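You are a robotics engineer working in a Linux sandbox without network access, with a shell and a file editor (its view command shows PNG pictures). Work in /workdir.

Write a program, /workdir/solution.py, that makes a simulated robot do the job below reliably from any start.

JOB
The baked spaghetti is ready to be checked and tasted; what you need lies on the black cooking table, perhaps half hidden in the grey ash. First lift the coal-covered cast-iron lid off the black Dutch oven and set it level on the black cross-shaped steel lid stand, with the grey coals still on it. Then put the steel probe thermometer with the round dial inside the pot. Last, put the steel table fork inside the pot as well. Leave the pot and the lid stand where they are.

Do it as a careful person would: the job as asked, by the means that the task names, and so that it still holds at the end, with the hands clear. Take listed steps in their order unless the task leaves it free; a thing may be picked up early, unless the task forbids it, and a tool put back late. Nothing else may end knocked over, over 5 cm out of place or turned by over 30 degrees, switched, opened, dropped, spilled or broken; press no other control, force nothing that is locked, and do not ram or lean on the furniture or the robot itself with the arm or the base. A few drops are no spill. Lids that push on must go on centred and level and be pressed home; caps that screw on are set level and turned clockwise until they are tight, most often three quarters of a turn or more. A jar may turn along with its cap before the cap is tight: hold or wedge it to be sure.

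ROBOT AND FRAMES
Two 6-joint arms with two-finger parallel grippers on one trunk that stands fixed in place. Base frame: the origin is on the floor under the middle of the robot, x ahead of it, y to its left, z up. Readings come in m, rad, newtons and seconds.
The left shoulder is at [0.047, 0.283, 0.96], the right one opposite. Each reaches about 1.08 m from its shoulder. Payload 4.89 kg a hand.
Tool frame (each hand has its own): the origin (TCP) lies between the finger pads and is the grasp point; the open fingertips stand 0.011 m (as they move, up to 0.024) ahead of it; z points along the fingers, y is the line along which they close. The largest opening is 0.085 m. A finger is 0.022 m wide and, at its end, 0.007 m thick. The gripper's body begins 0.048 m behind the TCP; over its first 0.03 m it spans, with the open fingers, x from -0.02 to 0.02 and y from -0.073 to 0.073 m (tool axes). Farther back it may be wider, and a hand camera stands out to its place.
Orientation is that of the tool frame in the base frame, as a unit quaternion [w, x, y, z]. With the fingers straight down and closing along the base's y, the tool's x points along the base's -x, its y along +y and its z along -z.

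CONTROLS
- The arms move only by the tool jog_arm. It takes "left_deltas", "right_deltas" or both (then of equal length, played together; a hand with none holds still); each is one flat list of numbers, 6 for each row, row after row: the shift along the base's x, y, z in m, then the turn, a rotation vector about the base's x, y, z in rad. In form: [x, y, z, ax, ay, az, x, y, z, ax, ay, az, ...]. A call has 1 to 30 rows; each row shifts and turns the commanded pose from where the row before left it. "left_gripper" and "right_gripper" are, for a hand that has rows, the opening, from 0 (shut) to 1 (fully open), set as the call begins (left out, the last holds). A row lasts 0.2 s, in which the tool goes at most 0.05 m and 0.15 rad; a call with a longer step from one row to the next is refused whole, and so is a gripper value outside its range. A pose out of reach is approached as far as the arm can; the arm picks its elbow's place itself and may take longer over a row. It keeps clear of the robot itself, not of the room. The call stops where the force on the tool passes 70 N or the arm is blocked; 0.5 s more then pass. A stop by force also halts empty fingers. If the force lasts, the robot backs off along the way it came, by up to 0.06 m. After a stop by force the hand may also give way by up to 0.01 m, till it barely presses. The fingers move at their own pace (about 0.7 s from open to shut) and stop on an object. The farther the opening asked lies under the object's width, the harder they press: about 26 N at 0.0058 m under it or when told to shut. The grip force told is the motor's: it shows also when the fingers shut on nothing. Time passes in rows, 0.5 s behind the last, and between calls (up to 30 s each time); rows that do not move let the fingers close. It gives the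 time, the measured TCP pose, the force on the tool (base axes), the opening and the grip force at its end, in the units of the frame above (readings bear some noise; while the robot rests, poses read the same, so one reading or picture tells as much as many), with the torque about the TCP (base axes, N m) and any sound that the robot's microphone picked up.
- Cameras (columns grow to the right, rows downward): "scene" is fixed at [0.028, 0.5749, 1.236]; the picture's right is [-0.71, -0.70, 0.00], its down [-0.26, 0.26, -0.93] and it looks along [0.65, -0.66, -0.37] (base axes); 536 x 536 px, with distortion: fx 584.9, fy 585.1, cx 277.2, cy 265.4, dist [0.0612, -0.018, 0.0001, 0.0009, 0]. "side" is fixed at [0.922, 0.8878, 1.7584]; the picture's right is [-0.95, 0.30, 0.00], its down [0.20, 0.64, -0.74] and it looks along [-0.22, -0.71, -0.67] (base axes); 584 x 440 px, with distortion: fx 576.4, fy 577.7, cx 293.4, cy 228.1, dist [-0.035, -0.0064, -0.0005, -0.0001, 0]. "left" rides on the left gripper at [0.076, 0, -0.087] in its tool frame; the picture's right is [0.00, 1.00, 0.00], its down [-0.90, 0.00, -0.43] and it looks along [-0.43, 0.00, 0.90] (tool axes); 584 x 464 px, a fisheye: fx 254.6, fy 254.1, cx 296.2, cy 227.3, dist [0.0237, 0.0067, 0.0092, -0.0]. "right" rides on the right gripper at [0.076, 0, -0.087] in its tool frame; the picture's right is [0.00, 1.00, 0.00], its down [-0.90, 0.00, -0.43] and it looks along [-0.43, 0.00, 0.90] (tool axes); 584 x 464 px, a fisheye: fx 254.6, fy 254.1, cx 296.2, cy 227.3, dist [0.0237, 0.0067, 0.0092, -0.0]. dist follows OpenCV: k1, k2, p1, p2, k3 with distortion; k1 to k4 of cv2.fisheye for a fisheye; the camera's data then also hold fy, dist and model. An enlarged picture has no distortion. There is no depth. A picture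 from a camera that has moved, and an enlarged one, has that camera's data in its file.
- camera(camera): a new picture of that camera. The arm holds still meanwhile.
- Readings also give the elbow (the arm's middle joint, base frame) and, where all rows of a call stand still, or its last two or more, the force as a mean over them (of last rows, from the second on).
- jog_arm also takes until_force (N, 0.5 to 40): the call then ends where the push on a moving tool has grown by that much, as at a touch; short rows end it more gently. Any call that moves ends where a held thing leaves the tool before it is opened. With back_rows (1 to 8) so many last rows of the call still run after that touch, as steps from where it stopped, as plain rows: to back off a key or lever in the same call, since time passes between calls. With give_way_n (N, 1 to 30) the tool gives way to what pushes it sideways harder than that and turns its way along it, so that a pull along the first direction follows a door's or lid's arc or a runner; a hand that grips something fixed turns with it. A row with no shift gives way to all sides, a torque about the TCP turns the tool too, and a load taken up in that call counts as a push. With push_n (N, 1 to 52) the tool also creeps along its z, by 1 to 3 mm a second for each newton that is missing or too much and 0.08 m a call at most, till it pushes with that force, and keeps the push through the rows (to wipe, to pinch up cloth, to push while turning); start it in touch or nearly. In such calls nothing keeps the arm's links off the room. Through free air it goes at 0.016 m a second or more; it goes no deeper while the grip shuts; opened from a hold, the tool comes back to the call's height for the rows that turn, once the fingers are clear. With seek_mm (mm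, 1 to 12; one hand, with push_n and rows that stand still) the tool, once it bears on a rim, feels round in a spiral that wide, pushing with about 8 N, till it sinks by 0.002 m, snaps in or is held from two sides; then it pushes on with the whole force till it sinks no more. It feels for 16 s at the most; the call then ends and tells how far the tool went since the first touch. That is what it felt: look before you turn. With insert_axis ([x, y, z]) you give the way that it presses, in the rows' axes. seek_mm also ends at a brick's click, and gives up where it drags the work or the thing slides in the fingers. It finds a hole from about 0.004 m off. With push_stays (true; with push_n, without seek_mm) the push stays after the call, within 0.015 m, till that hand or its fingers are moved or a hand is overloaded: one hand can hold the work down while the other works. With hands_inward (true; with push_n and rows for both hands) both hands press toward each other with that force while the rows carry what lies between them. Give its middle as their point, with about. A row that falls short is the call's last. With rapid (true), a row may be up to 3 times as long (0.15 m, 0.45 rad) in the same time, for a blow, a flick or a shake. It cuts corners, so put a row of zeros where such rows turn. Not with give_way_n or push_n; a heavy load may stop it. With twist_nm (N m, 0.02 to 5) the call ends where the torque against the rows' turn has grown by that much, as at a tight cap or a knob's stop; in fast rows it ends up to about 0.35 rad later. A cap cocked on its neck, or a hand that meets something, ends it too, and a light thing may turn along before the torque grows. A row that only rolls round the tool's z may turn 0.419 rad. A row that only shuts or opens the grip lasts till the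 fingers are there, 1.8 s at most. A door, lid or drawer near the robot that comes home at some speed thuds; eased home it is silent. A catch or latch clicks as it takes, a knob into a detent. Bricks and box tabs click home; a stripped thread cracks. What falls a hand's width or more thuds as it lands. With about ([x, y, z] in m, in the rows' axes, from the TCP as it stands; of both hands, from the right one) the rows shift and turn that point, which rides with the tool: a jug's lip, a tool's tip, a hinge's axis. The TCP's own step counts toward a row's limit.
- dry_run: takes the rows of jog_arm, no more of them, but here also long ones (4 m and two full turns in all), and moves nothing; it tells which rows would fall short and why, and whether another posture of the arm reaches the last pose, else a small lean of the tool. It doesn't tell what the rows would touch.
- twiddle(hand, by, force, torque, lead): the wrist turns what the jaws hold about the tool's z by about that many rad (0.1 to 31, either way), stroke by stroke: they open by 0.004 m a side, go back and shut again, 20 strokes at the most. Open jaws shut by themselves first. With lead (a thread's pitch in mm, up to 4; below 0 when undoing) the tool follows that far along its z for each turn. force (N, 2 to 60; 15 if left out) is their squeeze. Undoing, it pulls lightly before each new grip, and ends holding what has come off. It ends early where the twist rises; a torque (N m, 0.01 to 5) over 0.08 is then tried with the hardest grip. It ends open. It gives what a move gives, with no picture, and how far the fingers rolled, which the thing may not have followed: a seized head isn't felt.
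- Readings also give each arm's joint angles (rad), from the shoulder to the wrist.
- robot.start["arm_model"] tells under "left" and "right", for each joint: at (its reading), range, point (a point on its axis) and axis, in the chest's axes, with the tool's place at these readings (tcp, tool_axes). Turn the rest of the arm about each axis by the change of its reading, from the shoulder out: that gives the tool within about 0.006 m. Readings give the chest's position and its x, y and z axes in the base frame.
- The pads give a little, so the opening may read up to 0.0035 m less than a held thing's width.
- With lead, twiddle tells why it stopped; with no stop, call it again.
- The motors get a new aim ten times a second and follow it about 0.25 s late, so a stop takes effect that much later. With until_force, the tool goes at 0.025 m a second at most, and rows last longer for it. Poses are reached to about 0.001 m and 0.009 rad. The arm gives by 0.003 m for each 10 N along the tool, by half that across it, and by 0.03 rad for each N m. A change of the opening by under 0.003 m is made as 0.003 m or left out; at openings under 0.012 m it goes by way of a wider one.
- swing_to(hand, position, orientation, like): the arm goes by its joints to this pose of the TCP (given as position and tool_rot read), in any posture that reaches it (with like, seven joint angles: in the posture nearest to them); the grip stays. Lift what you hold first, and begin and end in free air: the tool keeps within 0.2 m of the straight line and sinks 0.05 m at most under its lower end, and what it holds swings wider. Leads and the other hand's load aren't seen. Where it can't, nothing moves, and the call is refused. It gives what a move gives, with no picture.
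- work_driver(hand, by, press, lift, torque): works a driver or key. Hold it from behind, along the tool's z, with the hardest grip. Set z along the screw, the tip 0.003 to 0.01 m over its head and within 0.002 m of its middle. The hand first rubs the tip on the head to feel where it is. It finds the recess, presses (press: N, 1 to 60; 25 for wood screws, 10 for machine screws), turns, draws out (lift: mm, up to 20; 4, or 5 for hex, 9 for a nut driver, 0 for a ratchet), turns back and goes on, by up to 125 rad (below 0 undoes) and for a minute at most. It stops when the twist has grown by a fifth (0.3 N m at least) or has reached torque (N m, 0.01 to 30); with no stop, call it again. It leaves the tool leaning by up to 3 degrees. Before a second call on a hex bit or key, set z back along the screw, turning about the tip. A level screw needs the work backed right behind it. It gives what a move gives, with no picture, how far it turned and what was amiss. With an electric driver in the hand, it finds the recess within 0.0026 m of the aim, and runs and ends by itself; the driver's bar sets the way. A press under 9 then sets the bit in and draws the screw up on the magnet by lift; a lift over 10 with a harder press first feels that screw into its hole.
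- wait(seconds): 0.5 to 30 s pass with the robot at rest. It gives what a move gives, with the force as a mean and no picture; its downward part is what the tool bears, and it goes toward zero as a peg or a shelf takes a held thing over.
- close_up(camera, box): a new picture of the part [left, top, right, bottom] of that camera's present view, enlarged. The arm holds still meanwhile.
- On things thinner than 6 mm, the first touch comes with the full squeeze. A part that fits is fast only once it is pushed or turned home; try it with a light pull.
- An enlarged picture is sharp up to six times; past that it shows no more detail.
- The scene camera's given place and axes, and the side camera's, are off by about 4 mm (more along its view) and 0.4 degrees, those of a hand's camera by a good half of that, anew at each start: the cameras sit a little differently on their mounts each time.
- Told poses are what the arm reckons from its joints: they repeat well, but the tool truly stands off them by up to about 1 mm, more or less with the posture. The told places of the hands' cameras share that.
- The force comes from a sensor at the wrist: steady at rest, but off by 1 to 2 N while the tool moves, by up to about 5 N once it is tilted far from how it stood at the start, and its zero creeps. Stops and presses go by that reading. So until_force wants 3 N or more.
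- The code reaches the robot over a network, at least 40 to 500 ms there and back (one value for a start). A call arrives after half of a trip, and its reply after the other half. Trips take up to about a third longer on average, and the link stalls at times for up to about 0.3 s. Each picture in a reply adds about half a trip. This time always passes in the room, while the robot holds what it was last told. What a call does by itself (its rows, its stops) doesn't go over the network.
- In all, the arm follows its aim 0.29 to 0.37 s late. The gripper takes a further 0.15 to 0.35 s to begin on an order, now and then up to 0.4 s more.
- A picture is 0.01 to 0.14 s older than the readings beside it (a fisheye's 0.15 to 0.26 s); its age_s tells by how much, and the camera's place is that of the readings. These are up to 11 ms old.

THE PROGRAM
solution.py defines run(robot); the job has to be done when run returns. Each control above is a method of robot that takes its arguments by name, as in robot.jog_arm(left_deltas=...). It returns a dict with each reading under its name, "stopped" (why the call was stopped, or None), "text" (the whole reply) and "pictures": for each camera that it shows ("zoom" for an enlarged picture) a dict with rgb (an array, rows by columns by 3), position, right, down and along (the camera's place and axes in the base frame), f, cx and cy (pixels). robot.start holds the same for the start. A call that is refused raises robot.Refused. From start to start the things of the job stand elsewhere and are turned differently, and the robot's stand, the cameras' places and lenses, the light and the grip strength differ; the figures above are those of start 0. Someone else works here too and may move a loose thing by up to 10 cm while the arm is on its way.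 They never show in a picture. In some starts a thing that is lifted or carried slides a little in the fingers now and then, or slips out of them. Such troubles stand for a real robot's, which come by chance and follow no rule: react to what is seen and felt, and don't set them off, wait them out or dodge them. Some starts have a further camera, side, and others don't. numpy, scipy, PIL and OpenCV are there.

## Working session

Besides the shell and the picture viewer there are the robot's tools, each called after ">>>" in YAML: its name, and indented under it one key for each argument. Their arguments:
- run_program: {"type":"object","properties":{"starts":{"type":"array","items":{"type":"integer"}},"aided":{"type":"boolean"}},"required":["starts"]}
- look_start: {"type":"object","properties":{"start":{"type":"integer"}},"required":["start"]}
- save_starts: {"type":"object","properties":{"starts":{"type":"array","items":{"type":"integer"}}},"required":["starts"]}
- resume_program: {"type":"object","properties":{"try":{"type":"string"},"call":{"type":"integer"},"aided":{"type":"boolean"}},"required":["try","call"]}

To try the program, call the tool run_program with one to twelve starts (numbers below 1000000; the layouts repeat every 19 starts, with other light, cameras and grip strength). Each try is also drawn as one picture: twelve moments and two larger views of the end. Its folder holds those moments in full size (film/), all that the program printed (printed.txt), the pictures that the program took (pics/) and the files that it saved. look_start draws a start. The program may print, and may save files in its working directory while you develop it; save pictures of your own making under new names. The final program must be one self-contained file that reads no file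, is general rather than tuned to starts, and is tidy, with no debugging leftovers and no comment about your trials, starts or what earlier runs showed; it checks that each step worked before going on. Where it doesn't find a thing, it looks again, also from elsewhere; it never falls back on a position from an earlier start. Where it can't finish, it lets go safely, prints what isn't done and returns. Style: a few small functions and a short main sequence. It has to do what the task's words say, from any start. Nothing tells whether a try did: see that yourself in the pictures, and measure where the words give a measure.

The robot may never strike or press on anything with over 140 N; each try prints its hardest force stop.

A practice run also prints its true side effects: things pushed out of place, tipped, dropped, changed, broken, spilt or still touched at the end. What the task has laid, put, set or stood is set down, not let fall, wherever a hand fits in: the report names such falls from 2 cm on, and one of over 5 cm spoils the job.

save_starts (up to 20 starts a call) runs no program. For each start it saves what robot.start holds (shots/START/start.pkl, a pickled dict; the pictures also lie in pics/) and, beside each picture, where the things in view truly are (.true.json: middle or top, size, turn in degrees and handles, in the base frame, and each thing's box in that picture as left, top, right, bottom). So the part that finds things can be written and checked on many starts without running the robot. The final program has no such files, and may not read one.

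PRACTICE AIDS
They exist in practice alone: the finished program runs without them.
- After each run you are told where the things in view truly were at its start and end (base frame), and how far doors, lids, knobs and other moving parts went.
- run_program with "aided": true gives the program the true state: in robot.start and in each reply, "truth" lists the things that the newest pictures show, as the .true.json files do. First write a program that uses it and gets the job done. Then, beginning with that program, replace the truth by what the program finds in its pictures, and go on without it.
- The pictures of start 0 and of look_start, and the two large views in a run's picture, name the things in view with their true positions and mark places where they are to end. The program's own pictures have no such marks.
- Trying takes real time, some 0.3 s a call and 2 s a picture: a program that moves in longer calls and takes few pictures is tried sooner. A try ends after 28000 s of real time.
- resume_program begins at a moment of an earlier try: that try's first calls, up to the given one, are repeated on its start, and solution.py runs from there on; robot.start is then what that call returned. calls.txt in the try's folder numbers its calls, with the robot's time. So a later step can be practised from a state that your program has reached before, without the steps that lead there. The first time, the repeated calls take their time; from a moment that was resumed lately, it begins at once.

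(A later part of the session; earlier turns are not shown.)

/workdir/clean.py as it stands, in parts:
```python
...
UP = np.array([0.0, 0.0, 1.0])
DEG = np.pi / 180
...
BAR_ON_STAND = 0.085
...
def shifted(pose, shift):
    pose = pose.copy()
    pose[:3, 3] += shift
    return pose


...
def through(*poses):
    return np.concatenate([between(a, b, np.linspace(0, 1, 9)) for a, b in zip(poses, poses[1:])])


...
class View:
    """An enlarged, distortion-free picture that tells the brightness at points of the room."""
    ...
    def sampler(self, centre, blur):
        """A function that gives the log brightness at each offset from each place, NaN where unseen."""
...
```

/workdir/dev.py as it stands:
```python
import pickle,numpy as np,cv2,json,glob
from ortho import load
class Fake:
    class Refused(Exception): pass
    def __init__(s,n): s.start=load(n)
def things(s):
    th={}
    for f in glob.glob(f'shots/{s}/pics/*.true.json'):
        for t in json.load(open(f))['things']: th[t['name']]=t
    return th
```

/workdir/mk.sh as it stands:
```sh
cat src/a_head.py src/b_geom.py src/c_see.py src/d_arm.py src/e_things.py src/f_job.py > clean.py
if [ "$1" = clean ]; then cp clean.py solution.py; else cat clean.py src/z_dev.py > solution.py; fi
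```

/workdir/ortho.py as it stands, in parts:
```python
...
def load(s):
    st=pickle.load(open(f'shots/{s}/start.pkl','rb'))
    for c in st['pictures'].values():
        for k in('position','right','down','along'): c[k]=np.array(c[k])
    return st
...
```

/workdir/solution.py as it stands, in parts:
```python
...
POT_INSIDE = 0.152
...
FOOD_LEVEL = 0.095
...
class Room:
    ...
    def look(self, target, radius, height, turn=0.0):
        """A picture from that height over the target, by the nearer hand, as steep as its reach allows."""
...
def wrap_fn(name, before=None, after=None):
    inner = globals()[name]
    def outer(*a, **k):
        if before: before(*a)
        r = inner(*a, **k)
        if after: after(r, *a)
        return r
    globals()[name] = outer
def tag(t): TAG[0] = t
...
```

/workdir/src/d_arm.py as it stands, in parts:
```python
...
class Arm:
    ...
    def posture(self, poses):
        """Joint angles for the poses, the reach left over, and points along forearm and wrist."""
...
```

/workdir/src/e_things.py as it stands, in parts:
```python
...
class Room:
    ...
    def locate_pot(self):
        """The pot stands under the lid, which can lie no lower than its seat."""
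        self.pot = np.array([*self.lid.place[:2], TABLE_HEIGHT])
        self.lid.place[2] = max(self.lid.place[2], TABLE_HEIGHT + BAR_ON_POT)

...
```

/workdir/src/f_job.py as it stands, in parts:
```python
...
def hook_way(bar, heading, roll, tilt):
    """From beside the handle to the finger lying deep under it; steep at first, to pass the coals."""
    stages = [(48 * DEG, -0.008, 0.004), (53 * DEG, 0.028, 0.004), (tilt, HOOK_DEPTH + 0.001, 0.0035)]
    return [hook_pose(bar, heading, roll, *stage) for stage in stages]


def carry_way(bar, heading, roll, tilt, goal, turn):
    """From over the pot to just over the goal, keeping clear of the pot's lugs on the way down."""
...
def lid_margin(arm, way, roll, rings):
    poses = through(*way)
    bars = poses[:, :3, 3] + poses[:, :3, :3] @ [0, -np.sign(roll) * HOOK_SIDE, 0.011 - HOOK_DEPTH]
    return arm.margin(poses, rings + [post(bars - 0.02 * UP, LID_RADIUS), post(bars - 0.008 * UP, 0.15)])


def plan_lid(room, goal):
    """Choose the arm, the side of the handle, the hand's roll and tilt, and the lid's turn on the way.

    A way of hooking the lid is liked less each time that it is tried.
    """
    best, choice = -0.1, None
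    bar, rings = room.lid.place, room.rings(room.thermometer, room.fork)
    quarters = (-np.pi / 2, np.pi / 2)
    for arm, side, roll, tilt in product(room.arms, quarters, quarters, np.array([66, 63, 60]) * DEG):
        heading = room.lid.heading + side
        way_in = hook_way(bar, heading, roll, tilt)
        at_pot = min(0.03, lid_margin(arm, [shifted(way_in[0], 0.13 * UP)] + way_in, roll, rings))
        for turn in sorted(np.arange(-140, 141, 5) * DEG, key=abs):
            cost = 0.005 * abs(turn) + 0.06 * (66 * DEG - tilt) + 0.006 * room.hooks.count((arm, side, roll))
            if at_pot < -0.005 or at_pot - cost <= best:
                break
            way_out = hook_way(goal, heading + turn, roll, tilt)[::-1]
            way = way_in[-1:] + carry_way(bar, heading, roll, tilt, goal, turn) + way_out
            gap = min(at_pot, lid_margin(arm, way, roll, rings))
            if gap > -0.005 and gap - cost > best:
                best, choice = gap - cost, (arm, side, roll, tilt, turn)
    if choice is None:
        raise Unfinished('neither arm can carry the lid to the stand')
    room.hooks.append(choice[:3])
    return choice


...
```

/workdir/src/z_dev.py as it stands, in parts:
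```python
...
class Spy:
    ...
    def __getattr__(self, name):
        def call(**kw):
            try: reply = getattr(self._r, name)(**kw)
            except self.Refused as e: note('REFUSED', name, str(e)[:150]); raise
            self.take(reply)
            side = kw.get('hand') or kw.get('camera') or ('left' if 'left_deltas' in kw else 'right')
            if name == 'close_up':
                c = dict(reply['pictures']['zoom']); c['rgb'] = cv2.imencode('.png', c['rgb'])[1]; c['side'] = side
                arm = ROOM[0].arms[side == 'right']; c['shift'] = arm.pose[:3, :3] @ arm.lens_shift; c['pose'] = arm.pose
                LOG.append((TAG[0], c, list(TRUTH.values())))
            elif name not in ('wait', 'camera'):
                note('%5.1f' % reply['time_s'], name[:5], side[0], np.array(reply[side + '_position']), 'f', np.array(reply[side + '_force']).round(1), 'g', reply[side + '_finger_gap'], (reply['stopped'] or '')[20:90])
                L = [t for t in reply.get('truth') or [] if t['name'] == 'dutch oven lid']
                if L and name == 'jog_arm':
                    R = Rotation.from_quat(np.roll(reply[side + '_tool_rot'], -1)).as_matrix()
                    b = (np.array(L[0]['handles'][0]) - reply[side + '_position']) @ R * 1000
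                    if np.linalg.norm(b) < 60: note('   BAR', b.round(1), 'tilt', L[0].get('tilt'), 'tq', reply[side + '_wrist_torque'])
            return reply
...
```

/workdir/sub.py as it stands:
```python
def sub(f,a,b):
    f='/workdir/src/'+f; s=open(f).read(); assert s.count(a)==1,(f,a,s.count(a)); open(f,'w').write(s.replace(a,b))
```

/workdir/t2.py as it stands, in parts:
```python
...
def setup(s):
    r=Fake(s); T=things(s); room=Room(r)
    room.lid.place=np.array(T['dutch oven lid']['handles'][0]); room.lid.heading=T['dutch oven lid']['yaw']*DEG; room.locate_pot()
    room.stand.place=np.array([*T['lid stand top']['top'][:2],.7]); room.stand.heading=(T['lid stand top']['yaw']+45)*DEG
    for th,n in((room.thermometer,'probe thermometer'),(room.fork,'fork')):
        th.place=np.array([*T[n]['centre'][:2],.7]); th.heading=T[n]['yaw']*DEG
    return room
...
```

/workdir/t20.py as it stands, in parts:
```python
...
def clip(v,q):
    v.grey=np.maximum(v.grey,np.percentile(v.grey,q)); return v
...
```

View /workdir/v.png

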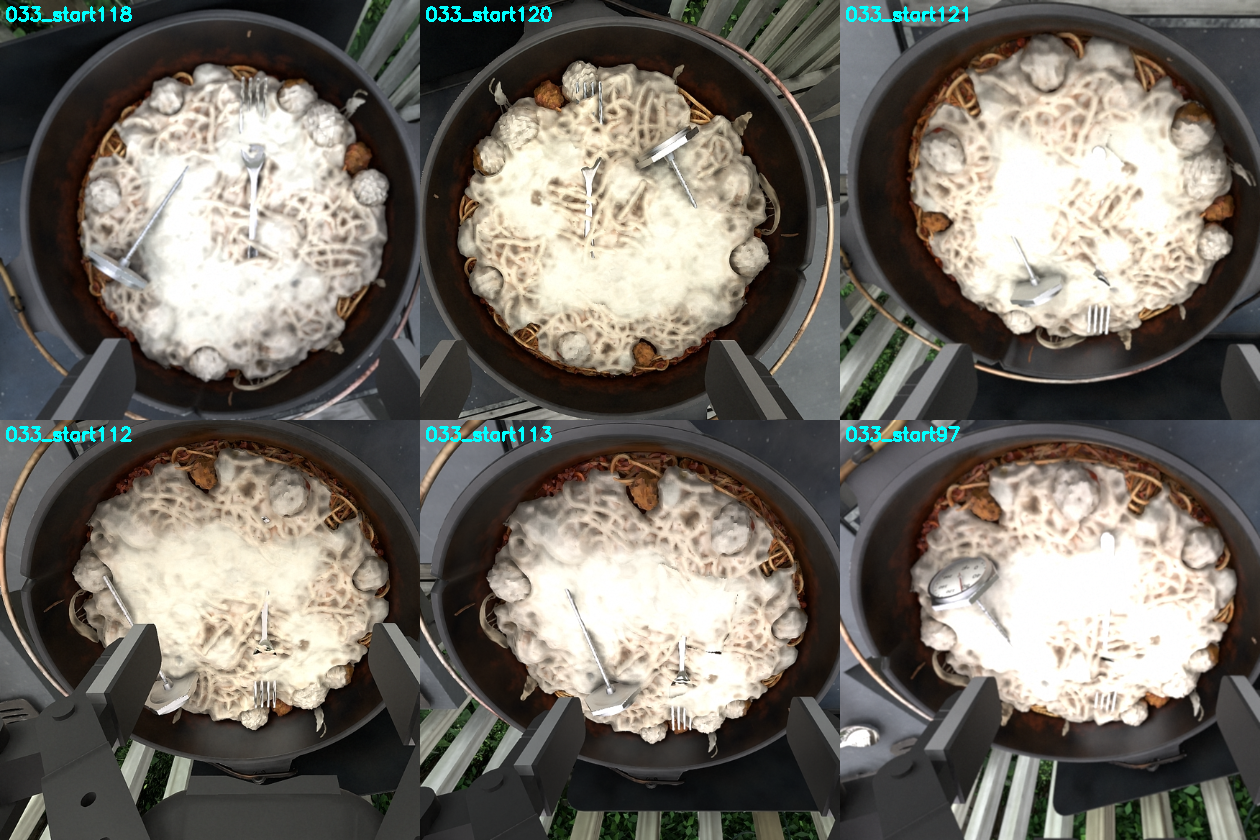

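```bash
cd /workdir && cat > t26.py <<'EOF'
from t2 import *
def one(k):
    g=np.random.default_rng(k); room=setup(k%19); goal=room.stand.place+[-.012,0,BAR_ON_STAND]
    room.lid.place[:2]=room.stand.place[:2]+[g.uniform(-.075,.017),g.uniform(-.53,-.34)]; room.lid.heading=g.uniform(-3.14,3.14); room.locate_pot()
    bar, rings = room.lid.place, room.rings(room.thermometer, room.fork); R=[]
    for arm, side, roll, tilt in product(room.arms, (-np.pi/2,np.pi/2), (-np.pi/2,np.pi/2), np.array([72, 69, 66, 63, 60, 57]) * DEG):
        h=room.lid.heading+side; wi=hook_way(bar,h,roll,tilt); a=lid_margin(arm,[shifted(wi[0],.13*UP)]+wi,roll,rings)
        if a<-.04: continue
        for turn in np.arange(-140,141,10)*DEG:
            way=wi[-1:]+carry_way(bar,h,roll,tilt,goal,turn)+hook_way(goal,h+turn,roll,tilt)[::-1]
            m=lid_margin(arm,way,roll,rings); sp=2*arm.posture(through(*wi,*way))[1]
            R.append((round(min(a,m),4),round(a,3),round(m,3),round(sp,3),arm.side[0],*np.degrees([side,roll,tilt,turn]).round()))
    R.sort(reverse=True)
    return '%d %s %s %.0f\n   '%(k,room.stand.place[:2],room.lid.place[:2],room.lid.heading/DEG)+'\n   '.join(' '.join(map(str,r)) for r in R[:2])
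if __name__=='__main__':
    import multiprocessing as mp
    with mp.Pool(4) as P: [print(o) for o in P.map(one,[10,116,124,181,48,67,86])]
    for s in range(19):
        r=setup(s); print(s,r.stand.place[:2],r.lid.place[:2],round(r.lid.heading/DEG),end=' | ')
EOF
python3 t26.py
```

```text
10 [0.92 0.26] [ 0.933 -0.231] 118
   -0.1089 0.027 -0.109 -0.109 r -90.0 90.0 63.0 10.0
   -0.1089 0.027 -0.109 -0.109 r -90.0 -90.0 63.0 10.0
116 [0.87 0.21] [ 0.811 -0.153] 165
   -0.0134 -0.013 0.034 0.037 l 90.0 -90.0 57.0 100.0
   -0.0134 -0.013 0.034 0.037 l 90.0 -90.0 57.0 90.0
124 [0.92 0.26] [ 0.917 -0.121] 169
   -0.1088 0.03 -0.109 -0.109 r -90.0 90.0 63.0 -40.0
   -0.1088 0.03 -0.109 -0.109 r -90.0 -90.0 63.0 -40.0
181 [0.92 0.26] [ 0.917 -0.158] -18
   -0.1085 0.03 -0.108 -0.108 r 90.0 90.0 63.0 -30.0
   -0.1085 0.03 -0.108 -0.108 r 90.0 -90.0 63.0 -30.0
48 [0.92 0.26] [ 0.881 -0.157] 5
   -0.0262 -0.026 0.003 0.003 l -90.0 90.0 66.0 90.0
   -0.0262 -0.026 0.003 0.003 l -90.0 90.0 66.0 80.0
67 [0.92 0.26] [ 0.883 -0.246] 5
   -0.109 0.03 -0.109 -0.109 r 90.0 90.0 63.0 -50.0
   -0.109 -0.005 -0.109 -0.109 r -90.0 -90.0 63.0 130.0
86 [0.92 0.26] [ 0.902 -0.237] 42
   -0.1085 0.003 -0.108 -0.108 r -90.0 90.0 63.0 90.0
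   -0.1085 0.003 -0.108 -0.108 r -90.0 -90.0 63.0 90.0
0 [0.77 0.16] [ 0.78  -0.179] 91 | 1 [0.72 0.26] [ 0.649 -0.236] -177 | 2 [0.87 0.21] [ 0.831 -0.273] 180 | 3 [0.72 0.11] [ 0.736 -0.304] 94 | 4 [0.87 0.16] [ 0.886 -0.323] 93 | 5 [0.82 0.21] [ 0.748 -0.274] 2 | 6 [0.87 0.16] [ 0.82  -0.371] -180 | 7 [0.82 0.16] [ 0.756 -0.357] -92 | 8 [ 0.93  -0.059] [ 0.888 -0.44 ] -10 | 9 [0.92 0.06] [ 0.933 -0.405] -89 | 10 [0.92 0.26] [ 0.938 -0.088] -90 | 11 [0.77 0.16] [ 0.756 -0.323] -3 | 12 [0.87 0.16] [ 0.794 -0.364] 89 | 13 [0.72 0.21] [ 0.658 -0.312] -88 | 14 [0.77 0.16] [ 0.778 -0.246] 90 | 15 [0.72 0.11] [ 0.663 -0.401] -167 | 16 [0.82 0.11] [ 0.793 -0.401] 175 | 17 [0.72 0.21] [ 0.685 -0.325] 175 | 18 [0.77 0.21] [ 0.725 -0.325] 179 | 
```

```bash
cd /workdir && python3 - <<'EOF'
from sub import sub
sub('f_job.py', 'if at_pot < -0.005 or at_pot', 'if at_pot < -0.01 or at_pot')
sub('f_job.py', 'if gap > -0.005 and gap - cost > best', 'if gap > -0.01 and gap - cost > best')
sub('z_dev.py', "(reply['stopped'] or '')[20:90])", "(reply['stopped'] or '')[-90:], *[l[:150] for l in reply['text'].split('\\n') if 'out of reach' in l or 'sound' in l or 'heard' in l])")
EOF
sh mk.sh; for s in 66 72 111 139; do for d in runs/*_start$s; do echo "== $d"; cat $d/printed.txt | head -8; grep -n -i -E "left the|no longer|slip|g 0.000" $d/trace.txt | head -3 | cut -c1-200; done; done
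```

```text
== runs/027_start66
Done: lid on its stand
Trying again, as the right arm was stopped on its way.
Trying again, as the right arm was stopped on its way.
Done: thermometer in the pot
Done: fork in the pot
78:169.6 jog_a r [ 0.719 -0.114  0.825] f [ 0.5  0.2 -0.3] g 0.0 ight hand): the held thing left the tool; the commanded pose is now th
96:213.3 jog_a r [ 0.791 -0.119  0.791] f [ 0.7 -0.2 -0.2] g 0.0 ght hand): the held thing left the tool; the commanded pose is now the
== runs/028_start66
Done: lid on its stand
Done: thermometer in the pot
Done: fork in the pot
== runs/035_start66
Done: lid on its stand
Trying again, as the thermometer slipped out of the fingers.
Not done: thermometer in the pot, fork in the pot (the thermometer was not found)
102:179.8 jog_a r [ 0.78  -0.114  0.904] f [ 0.   0.1 -0.1] g 0.0 ight hand): the held thing left the tool; the commanded pose is now th
== runs/027_start72
Done: lid on its stand
Done: thermometer in the pot
Trying again, as the right arm was stopped on its way.
Not done: fork in the pot (the fork was not found)
98:243.1 jog_a r [0.423 0.274 0.744] f [0.2 0.2 0.2] g 0.0 ght hand): the held thing left the tool; the commanded pose is now the
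== runs/028_start72
Done: lid on its stand
Done: thermometer in the pot
Done: fork in the pot
== runs/035_start72
Done: lid on its stand
Done: thermometer in the pot
Done: fork in the pot
== runs/029_start111
Done: lid on its stand
Trying again, as the thermometer slipped out of the fingers.
Done: thermometer in the pot
Done: fork in the pot
80:172.5 jog_a r [ 0.678 -0.065  0.917] f [-0.2  0.7  0. ] g 0.0 ight hand): the held thing left the tool; the commanded pose is now th
== runs/035_start111
Done: lid on its stand
Done: thermometer in the pot
Done: fork in the pot
== runs/038_start139
Done: lid on its stand
The thermometer slipped out over the food and fell into the pot.
Done: thermometer in the pot
Done: fork in the pot
106:214.7 jog_a r [ 0.8   -0.245  0.944] f [ 0.  -0.5  0.2] g 0.0 ight hand): the held thing left the tool; the commanded pose is now th
```

>>> run_program:
  starts: [209,139]
  aided: true

```text
start 209: the program ran to its end; ended at 310 s after 122 calls; force stops 0; side effects: none; picture: runs/047_start209/film.png
truly, at the start (base frame, m): dutch oven lid middle [0.78, -0.179, 0.863], turned 91.0 degrees; lid stand top top [0.77, 0.16, 0.737], turned -135.0 degrees; probe thermometer middle [0.57, -0.071, 0.714], turned -90.0 degrees; dutch oven middle [0.782, -0.18, 0.777], turned 91.0 degrees; fork middle [0.61, 0.205, 0.71], turned 0.0 degrees; ashed coal middle [0.65, -0.204, 0.857], turned -106.0 degrees; ashed coal middle [0.657, -0.152, 0.857], turned 153.0 degrees; ashed coal middle [0.696, -0.214, 0.861], turned -76.0 degrees; ashed coal middle [0.689, -0.27, 0.857], turned 163.0 degrees; ashed coal middle [0.688, -0.094, 0.86], turned -92.0 degrees; wire bail middle [0.687, -0.18, 0.835], turned to -0.0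 degrees (shut 0.0, open 90.0); ashed coal middle [0.726, -0.136, 0.861], turned -54.0 degrees; ashed coal middle [0.746, -0.225, 0.858], turned 38.0 degrees; ashed coal middle [0.738, -0.301, 0.86], turned -164.0 degrees; ashed coal middle [0.739, -0.058, 0.862], turned -12.0 degrees; ashed coal middle [0.782, -0.108, 0.861], turned -165.0 degrees
truly, at the end (base frame, m): dutch oven lid middle [0.757, 0.165, 0.761], turned -153.0 degrees; lid stand top top [0.77, 0.16, 0.737], turned -135.0 degrees; probe thermometer middle [0.782, -0.23, 0.802], turned -166.0 degrees; dutch oven middle [0.782, -0.18, 0.777], turned 91.0 degrees; fork middle [0.8, -0.149, 0.804], turned 0.0 degrees
truly, parts that move: wire bail turns from 0 (shut) to 90 (open) degrees: -0 at the start, -0 to -0 on the way, -0 at the end; thermometer needle turns from -83 (shut) to 186 (open) degrees: -0.6 at the start, -0.6 to 26.9 on the way, 26.9 at the end
Done: lid on its stand
Done: thermometer in the pot
Done: fork in the pot

start 139: the program ran to its end; ended at 352 s after 126 calls; force stops 0; side effects: none; picture: runs/047_start139/film.png
truly, at the start (base frame, m): dutch oven lid middle [0.82, -0.371, 0.863], turned -180.0 degrees; lid stand top top [0.87, 0.16, 0.737], turned -135.0 degrees; probe thermometer middle [0.67, -0.071, 0.714], turned -90.0 degrees; dutch oven middle [0.821, -0.369, 0.777], turned -180.0 degrees; fork middle [0.71, 0.205, 0.71], turned 0.0 degrees
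truly, at the end (base frame, m): dutch oven lid middle [0.861, 0.161, 0.761], turned 121.0 degrees; lid stand top top [0.87, 0.16, 0.737], turned -135.0 degrees; probe thermometer middle [0.849, -0.314, 0.807], turned -50.0 degrees; dutch oven middle [0.821, -0.369, 0.777], turned -180.0 degrees; fork middle [0.833, -0.403, 0.805], turned -15.0 degrees
truly, parts that move: thermometer needle turns from -83 (shut) to 186 (open) degrees: -0.6 at the start, -0.6 to -0.6 on the way, -0.6 at the end; wire bail turns from 0 (shut) to 90 (open) degrees: -0 at the start, -0 to -0 on the way, -0 at the end
Done: lid on its stand
Done: thermometer in the pot
Done: fork in the pot
```

```bash
cd /workdir && sh mk.sh && cat >> solution.py <<'EOF'

def peek(room, label):
    for h in (0.33, 0.25):
        tag('pot %s %.2f' % (label, h)); room.look(room.pot + FOOD_LEVEL * UP, POT_INSIDE, h)
    tag('carry')
wrap_fn('put_in_pot', before=lambda room, thing: peek(room, 'before ' + thing.name), after=lambda r, room, thing: peek(room, 'after ' + thing.name))
EOF
```

```text
(no output)
```

>>> run_program:
  starts: [97,121,112,210,211,212]
  aided: true

```text
start 97: the program ran to its end; ended at 333 s after 144 calls; force stops 0; side effects: none; picture: runs/048_start97/film.png
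truly, at the start (base frame, m): dutch oven lid middle [0.831, -0.273, 0.863], turned 180.0 degrees; lid stand top top [0.87, 0.21, 0.737], turned -135.0 degrees; probe thermometer middle [0.67, -0.021, 0.714], turned -90.0 degrees; dutch oven middle [0.832, -0.271, 0.777], turned 180.0 degrees; fork middle [0.71, 0.255, 0.71], turned 0.0 degrees; ashed coal middle [0.704, -0.256, 0.856], turned -61.0 degrees; ashed coal middle [0.719, -0.203, 0.858], turned 155.0 degrees; ashed coal middle [0.709, -0.311, 0.862], turned 76.0 degrees; ashed coal middle [0.762, -0.169, 0.86], turned -105.0 degrees; ashed coal middle [0.76, -0.269, 0.861], turned -77.0 degrees; ashed coal middle [0.743, -0.363, 0.86], turned -3.0 degrees; ashed coal middle [0.794, -0.23, 0.858], turned -93.0 degrees; ashed coal middle [0.786, -0.326, 0.861], turned 34.0 degrees; ashed coal middle [0.816, -0.181, 0.859], turned -139.0 degrees; ashed coal middle [0.8, -0.395, 0.857], turned -118.0 degrees; ashed coal middle [0.861, -0.214, 0.86], turned 65.0 degrees
truly, at the end (base frame, m): dutch oven lid middle [0.86, 0.212, 0.761], turned 120.0 degrees; lid stand top top [0.87, 0.21, 0.737], turned -135.0 degrees; probe thermometer middle [0.803, -0.328, 0.805], turned -15.0 degrees; dutch oven middle [0.832, -0.271, 0.777], turned 180.0 degrees; fork middle [0.853, -0.25, 0.804], turned -30.0 degrees
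truly, parts that move: thermometer needle turns from -83 (shut) to 186 (open) degrees: -0.6 at the start, -0.6 to 27.1 on the way, 27.1 at the end; wire bail turns from 0 (shut) to 90 (open) degrees: -0 at the start, -0 to -0 on the way, -0 at the end
Done: lid on its stand
Done: thermometer in the pot
Done: fork in the pot

start 121: the program ran to its end; ended at 370 s after 168 calls; force stops 0; side effects: none; picture: runs/048_start121/film.png
truly, at the start (base frame, m): dutch oven lid middle [0.756, -0.357, 0.863], turned -92.0 degrees; lid stand top top [0.82, 0.16, 0.737], turned -135.0 degrees; probe thermometer middle [0.62, -0.071, 0.714], turned -90.0 degrees; dutch oven middle [0.755, -0.356, 0.777], turned -92.0 degrees; fork middle [0.66, 0.205, 0.71], turned 0.0 degrees; ashed coal middle [0.632, -0.327, 0.858], turned 58.0 degrees; ashed coal middle [0.66, -0.276, 0.856], turned -112.0 degrees; ashed coal middle [0.695, -0.238, 0.862], turned 0.0 degrees; ashed coal middle [0.664, -0.37, 0.859], turned -51.0 degrees; ashed coal middle [0.699, -0.325, 0.86], turned 154.0 degrees; ashed coal middle [0.65, -0.424, 0.86], turned -17.0 degrees; ashed coal middle [0.746, -0.229, 0.857], turned -63.0 degrees; ashed coal middle [0.752, -0.28, 0.86], turned 103.0 degrees; ashed coal middle [0.713, -0.393, 0.858], turned -4.0 degrees; ashed coal middle [0.805, -0.238, 0.86], turned 13.0 degrees; ashed coal middle [0.684, -0.467, 0.858], turned -117.0 degrees
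truly, at the end (base frame, m): dutch oven lid middle [0.811, 0.163, 0.761], turned -62.0 degrees; lid stand top top [0.82, 0.16, 0.737], turned -135.0 degrees; probe thermometer middle [0.753, -0.406, 0.8], turned -160.0 degrees; dutch oven middle [0.755, -0.356, 0.777], turned -92.0 degrees; fork middle [0.78, -0.328, 0.805], turned 0.0 degrees
truly, parts that move: thermometer needle turns from -83 (shut) to 186 (open) degrees: -0.6 at the start, -0.6 to -0.6 on the way, -0.6 at the end; wire bail turns from 0 (shut) to 90 (open) degrees: -0 at the start, -0 to -0 on the way, -0 at the end
Trying again, as the right arm was stopped on its way.
Done: lid on its stand
Done: thermometer in the pot
Done: fork in the pot

start 112: the program ran to its end; ended at 331 s after 142 calls; force stops 0; side effects: none; picture: runs/048_start112/film.png
truly, at the start (base frame, m): dutch oven lid middle [0.685, -0.325, 0.863], turned 175.0 degrees; lid stand top top [0.72, 0.21, 0.737], turned -135.0 degrees; probe thermometer middle [0.52, -0.021, 0.714], turned -90.0 degrees; dutch oven middle [0.686, -0.323, 0.777], turned 175.0 degrees; fork middle [0.56, 0.255, 0.71], turned 0.0 degrees; ashed coal middle [0.56, -0.296, 0.856], turned -67.0 degrees; ashed coal middle [0.58, -0.245, 0.858], turned 149.0 degrees; ashed coal middle [0.56, -0.352, 0.862], turned 71.0 degrees; ashed coal middle [0.615, -0.314, 0.861], turned -82.0 degrees; ashed coal middle [0.626, -0.215, 0.86], turned -110.0 degrees; ashed coal middle [0.652, -0.279, 0.858], turned -98.0 degrees; ashed coal middle [0.589, -0.406, 0.86], turned -8.0 degrees; ashed coal middle [0.636, -0.373, 0.861], turned 29.0 degrees; ashed coal middle [0.678, -0.231, 0.859], turned -145.0 degrees;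 ashed coal middle [0.721, -0.269, 0.86], turned 60.0 degrees; ashed coal middle [0.643, -0.443, 0.857], turned -124.0 degrees
truly, at the end (base frame, m): dutch oven lid middle [0.705, 0.206, 0.761], turned 174.0 degrees; lid stand top top [0.72, 0.21, 0.737], turned -135.0 degrees; probe thermometer middle [0.69, -0.418, 0.81], turned -173.0 degrees; dutch oven middle [0.686, -0.323, 0.777], turned 175.0 degrees; fork middle [0.703, -0.296, 0.806], turned -15.0 degrees
truly, parts that move: thermometer needle turns from -83 (shut) to 186 (open) degrees: -0.6 at the start, -0.6 to -0.6 on the way, -0.6 at the end; wire bail turns from 0 (shut) to 90 (open) degrees: -0 at the start, -0 to -0 on the way, -0 at the end
Done: lid on its stand
Done: thermometer in the pot
Done: fork in the pot

start 210: the program ran to its end; ended at 323 s after 148 calls; force stops 0; side effects: none; picture: runs/048_start210/film.png
truly, at the start (base frame, m): dutch oven lid middle [0.649, -0.236, 0.863], turned -177.0 degrees; lid stand top top [0.72, 0.26, 0.737], turned -135.0 degrees; probe thermometer middle [0.52, 0.029, 0.714], turned -90.0 degrees; dutch oven middle [0.65, -0.234, 0.777], turned -177.0 degrees; fork middle [0.561, 0.305, 0.71], turned 0.0 degrees; ashed coal middle [0.533, -0.172, 0.858], turned 158.0 degrees; ashed coal middle [0.522, -0.226, 0.856], turned -58.0 degrees; ashed coal middle [0.578, -0.236, 0.861], turned -74.0 degrees; ashed coal middle [0.575, -0.135, 0.86], turned -102.0 degrees; ashed coal middle [0.61, -0.195, 0.858], turned -90.0 degrees; ashed coal middle [0.529, -0.281, 0.862], turned 79.0 degrees; ashed coal middle [0.629, -0.145, 0.859], turned -136.0 degrees; ashed coal middle [0.607, -0.291, 0.861], turned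 37.0 degrees; ashed coal middle [0.676, -0.176, 0.86], turned 68.0 degrees; ashed coal middle [0.566, -0.331, 0.86], turned 0.0 degrees; ashed coal middle [0.669, -0.109, 0.858], turned -28.0 degrees
truly, at the end (base frame, m): dutch oven lid middle [0.708, 0.258, 0.761], turned -177.0 degrees; lid stand top top [0.72, 0.26, 0.737], turned -135.0 degrees; probe thermometer middle [0.65, -0.298, 0.805], turned -165.0 degrees; dutch oven middle [0.65, -0.234, 0.777], turned -177.0 degrees; fork middle [0.664, -0.199, 0.806], turned -2.0 degrees
truly, parts that move: thermometer needle turns from -83 (shut) to 186 (open) degrees: -0.6 at the start, -0.6 to 27.1 on the way, 27.1 at the end; wire bail turns from 0 (shut) to 90 (open) degrees: -0 at the start, -0 to -0 on the way, -0 at the end
Done: lid on its stand
Done: thermometer in the pot
Done: fork in the pot

start 211: the program ran to its end; ended at 330 s after 145 calls; force stops 0; side effects: none; picture: runs/048_start211/film.png
truly, at the start (base frame, m): dutch oven lid middle [0.831, -0.272, 0.863], turned 180.0 degrees; lid stand top top [0.87, 0.21, 0.737], turned -135.0 degrees; probe thermometer middle [0.67, -0.021, 0.714], turned -90.0 degrees; dutch oven middle [0.832, -0.271, 0.777], turned 180.0 degrees; fork middle [0.71, 0.255, 0.71], turned 0.0 degrees; ashed coal middle [0.704, -0.256, 0.856], turned -61.0 degrees; ashed coal middle [0.709, -0.311, 0.862], turned 76.0 degrees; ashed coal middle [0.719, -0.203, 0.858], turned 155.0 degrees; ashed coal middle [0.76, -0.269, 0.861], turned -77.0 degrees; ashed coal middle [0.743, -0.363, 0.86], turned -3.0 degrees; ashed coal middle [0.762, -0.168, 0.86], turned -105.0 degrees; ashed coal middle [0.786, -0.326, 0.861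], turned 34.0 degrees; ashed coal middle [0.794, -0.23, 0.858], turned -93.0 degrees; ashed coal middle [0.816, -0.18, 0.859], turned -139.0 degrees; ashed coal middle [0.801, -0.395, 0.857], turned -118.0 degrees
truly, at the end (base frame, m): dutch oven lid middle [0.858, 0.212, 0.761], turned 120.0 degrees; lid stand top top [0.87, 0.21, 0.737], turned -135.0 degrees; probe thermometer middle [0.799, -0.331, 0.802], turned -16.0 degrees; dutch oven middle [0.832, -0.271, 0.777], turned 180.0 degrees; fork middle [0.851, -0.252, 0.804], turned -30.0 degrees
truly, parts that move: thermometer needle turns from -83 (shut) to 186 (open) degrees: -0.6 at the start, -0.6 to 27.1 on the way, 26.4 at the end; wire bail turns from 0 (shut) to 90 (open) degrees: -0 at the start, -0 to -0 on the way, -0 at the end
Done: lid on its stand
Done: thermometer in the pot
Done: fork in the pot

start 212: the program ran to its end; ended at 314 s after 144 calls; force stops 0; side effects: none; picture: runs/048_start212/film.png
truly, at the start (base frame, m): dutch oven lid middle [0.736, -0.304, 0.865], turned 94.0 degrees; lid stand top top [0.72, 0.11, 0.737], turned -135.0 degrees; probe thermometer middle [0.52, -0.121, 0.714], turned -90.0 degrees; dutch oven middle [0.737, -0.305, 0.777], turned 94.0 degrees; fork middle [0.56, 0.155, 0.71], turned 0.0 degrees; ashed coal middle [0.612, -0.283, 0.858], turned 155.0 degrees; ashed coal middle [0.606, -0.336, 0.858], turned -103.0 degrees; ashed coal middle [0.64, -0.224, 0.861], turned -89.0 degrees; ashed coal middle [0.654, -0.343, 0.862], turned -73.0 degrees; ashed coal middle [0.68, -0.264, 0.863], turned -51.0 degrees; wire bail middle [0.641, -0.31, 0.835], turned to -0.0 degrees (shut 0.0, open 90.0); ashed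 coal middle [0.689, -0.185, 0.863], turned -9.0 degrees; ashed coal middle [0.651, -0.399, 0.858], turned 166.0 degrees; ashed coal middle [0.704, -0.352, 0.86], turned 41.0 degrees; ashed coal middle [0.735, -0.233, 0.863], turned -162.0 degrees; ashed coal middle [0.743, -0.176, 0.858], turned -147.0 degrees
truly, at the end (base frame, m): dutch oven lid middle [0.711, 0.114, 0.761], turned -155.0 degrees; lid stand top top [0.72, 0.11, 0.737], turned -135.0 degrees; probe thermometer middle [0.736, -0.362, 0.803], turned -167.0 degrees; dutch oven middle [0.737, -0.305, 0.777], turned 94.0 degrees; fork middle [0.755, -0.272, 0.804], turned -1.0 degrees
truly, parts that move: wire bail turns from 0 (shut) to 90 (open) degrees: -0 at the start, -0 to -0 on the way, -0 at the end; thermometer needle turns from -83 (shut) to 186 (open) degrees: -0.6 at the start, -0.6 to 38.2 on the way, 38.2 at the end
Done: lid on its stand
Done: thermometer in the pot
Done: fork in the pot
```

```bash
cd /workdir && grep -n -A34 "## again lid" runs/048_start121/trace.txt | head -42 | cut -c1-220; cat > t27.py <<'EOF'
import pickle,cv2,sys,numpy as np
from clean import *
G=np.stack(np.meshgrid(*[np.arange(-.14,.141,.002)]*2,[0]),-1).reshape(-1,3)
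rows=[]
for d in sys.argv[1:]:
    L=pickle.load(open(f'runs/{d}/log.pkl','rb')); P={}
    for tag,c,T in L:
        if tag.startswith('pot'):
            c=dict(c); c['rgb']=cv2.imdecode(c['rgb'],1); pot=np.array([*[t for t in T if t['name']=='dutch oven'][0]['centre'][:2],.795])
            P[tag]=View(c,c['shift']).sampler(pot,.002)(pot[None],G)[:,0].reshape(141,141)
    ims=[]; o=d
    for h in('0.33','0.25'):
        ims.append(np.exp(P['pot after fork '+h]))
        for a,b in(('before thermometer','after thermometer'),('after thermometer','before fork'),('before fork','after fork')):
            D=P[f'pot {b} {h}']-P[f'pot {a} {h}']; m=np.nanmedian(D); D=np.abs(D-m); ims.append(D*1000)
            o+=' | %5.2f '%m+' '.join('%4d'%(D>t).sum() for t in(.05,.1,.2))
    print(o); rows.append(np.hstack(ims))
cv2.imwrite('v.png',np.nan_to_num(np.vstack(rows)).clip(0,255))
EOF
python3 t27.py 048_start{97,121,112,210,211,212}
```

```text
44:## again lid [ 0.757 -0.357  0.887] -92 ERR [ 0.6  0.2 -0.5] 0.5
45- 68.5 jog_a r [ 0.763 -0.356  0.923] f [-0.9  0.4 -1.7] g 0.0852 
46-   BAR [ -0.5 -32.2  18.8] tilt 0 tq [0.0, -0.26, -0.05]
47- 71.8 jog_a r [ 0.79  -0.358  0.904] f [ 0.4 -0.1  2.9] g 0.0848 
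48-   BAR [  0.3 -34.2 -16. ] tilt 0 tq [-0.04, 0.02, -0.08]
49- 74.8 jog_a r [ 0.795 -0.359  0.904] f [-1.1  0.5 -1.9] g 0.0852  as was asked; the commanded pose now lies on the row's line, as far along as the tool got
50-   BAR [  2.3 -34.6 -22. ] tilt 0 tq [-0.02, -0.33, -0.09]
51- 76.7 jog_a r [ 0.789 -0.357  0.903] f [-0.9  0.6 -2.1] g 0.0852 
52-   BAR [  0.5 -31.9 -15.6] tilt 0 tq [-0.01, -0.31, -0.1]
53- 79.2 jog_a r [ 0.764 -0.357  0.924] f [-0.4  0.5 -2.1] g 0.0852 
54-   BAR [  0.7 -31.4  20.3] tilt 0 tq [-0.01, -0.27, -0.09]
55- 82.4 jog_a r [ 0.735 -0.357  0.96 ] f [-0.2  0.6 -1.9] g 0.0852 
56- 87.5 jog_a r [ 0.764 -0.358  1.054] f [-0.9  0.8 -2.7] g 0.0852 
57- 89.9 swing r [ 0.713 -0.313  1.158] f [ 0.1 -0.1  0. ] g 0.0852 
58- 94.4 swing r [ 0.721 -0.408  1.157] f [ 0.5  1.2 -1. ] g 0.0852 
59-   fit 2 ash 0.96 [ 0.757 -0.357  0.875] 0
60-   fit 2 handle 0.72 [ 0.759 -0.357  0.879] -92 | 0.36 [ 0.755 -0.342  0.893] -84 | 0.35 [ 0.762 -0.371  0.861] 73
61-## found lid [ 0.759 -0.357  0.879] -92 ERR [ 0.9 -0.8 -8.2] 0.0
62- 98.0 swing r [ 0.42 -0.5   1.22] f [ 0.5  0.  -0.2] g 0.0852 
63- 99.9 swing l [0.782 0.259 1.06 ] f [ 1.3 -1.4 -1.1] g 0.0852 
64-104.4 swing l [0.73  0.106 1.061] f [-0.2 -0.1 -0.2] g 0.0852 
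65-   fit 2 stand 0.81 [0.82  0.161 0.697] 0 | 0.31 [0.838 0.174 0.695] -13 | 0.24 [0.792 0.189 0.705] -18
66-## found lid stand [0.82  0.161 0.7  ] 0 ERR [0. 1. 0.] 0.0
67-## plan lid right [ 90. -90.  60.  30.]
68-108.7 swing l [0.42 0.5  1.22] f [ 0.5 -0.1  0.1] g 0.0852 
69-111.5 swing r [ 0.766 -0.357  1.045] f [-0.8  0.2 -1.8] g 0.0852 
70-114.3 jog_a r [ 0.737 -0.355  0.952] f [-0.8  0.2 -1.4] g 0.0852 
71-   fit 1 handle 0.58 [ 0.763 -0.357  0.879] -91
72-   fit 3 handle 0.63 [ 0.758 -0.357  0.886] -91
73:## again lid [ 0.758 -0.357  0.886] -91 ERR [-0.1 -0.8 -1.2] 0.6
74-119.3 jog_a r [ 0.765 -0.357  0.924] f [-1.1  0.4 -1.7] g 0.0852 
75-   BAR [-1.1 31.8 19.3] tilt 0 tq [-0.03, -0.28, -0.06]
76-122.6 jog_a r [ 0.791 -0.358  0.903] f [-0.8  0.9 -2.2] g 0.0852 
77-   BAR [ -0.8  32.6 -16.8] tilt 0 tq [-0.04, -0.31, -0.12]
78-126.1 jog_a r [ 0.803 -0.358  0.899] f [-1.3  1.  -2.3] g 0.0852 
79-   BAR [ -0.4  32.6 -33.1] tilt 0 tq [-0.04, -0.35, -0.16]
80-129.7 jog_a r [ 0.806 -0.357  0.896] f [-2.   1.  -2.2] g 0.0852  as was asked; the commanded pose now lies on the row's line, as far along as the tool got
81-   BAR [ -0.3  31.8 -37.4] tilt 0 tq [0.0, -0.36, -0.1]
82-134.5 jog_a r [ 0.806 -0.358  0.956] f [ -0.9   0.6 -38.9] g 0.0856 
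83-   BAR [ -0.   37.9 -31.5] tilt 1 tq [-0.05, -2.0, -0.12]
84-141.0 jog_a r [ 0.831 -0.086  0.955] f [ -1.6   1.1 -38.9] g 0.0856 
85-   BAR [ -0.5  37.4 -31.2] tilt 1 tq [0.42, -2.03, -0.21]
048_start97 | -0.03 2504 1182  593 |  0.07  503   22    0 | -0.08 1191  359   29 | -0.03 2195 1134  588 |  0.03 1168  233    5 | -0.04 1662  576   83
048_start121 | -0.03 2114  895  491 | -0.01 1705  430   13 |  0.01 1794  421   86 |  0.03 2095  922  581 | -0.07 2098   34    0 |  0.08 3858  329  112
048_start112 | -0.02 3403 2047  851 | -0.10 1853   50    0 |  0.12 3807  567  180 |  0.02 3270 2070  927 | -0.08 1602  120    0 | -0.00 1694  679  169
048_start210 | -0.05 2865 1378  681 | -0.02  635   60    0 |  0.04 2010  700  238 |  0.01 2896 1395  721 |  0.08 1154   49    0 | -0.13 2646  630  185
048_start211 | -0.01 2036 1060  560 | -0.03  590   45    0 |  0.06 1350  452   52 |  0.01 2588 1177  596 | -0.00  569   72    0 |  0.02 1065  397   69
048_start212 |  0.01 2617 1370  804 |  0.00  595   64    0 |  0.02 1132  379  124 |  0.04 3523 1638  912 |  0.07  802  135    1 | -0.03 1489  491  142[ WARN:0@0.786] global loadsave.cpp:1063 imwrite_ Unsupported depth image for selected encoder is fallbacked to CV_8U.
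```

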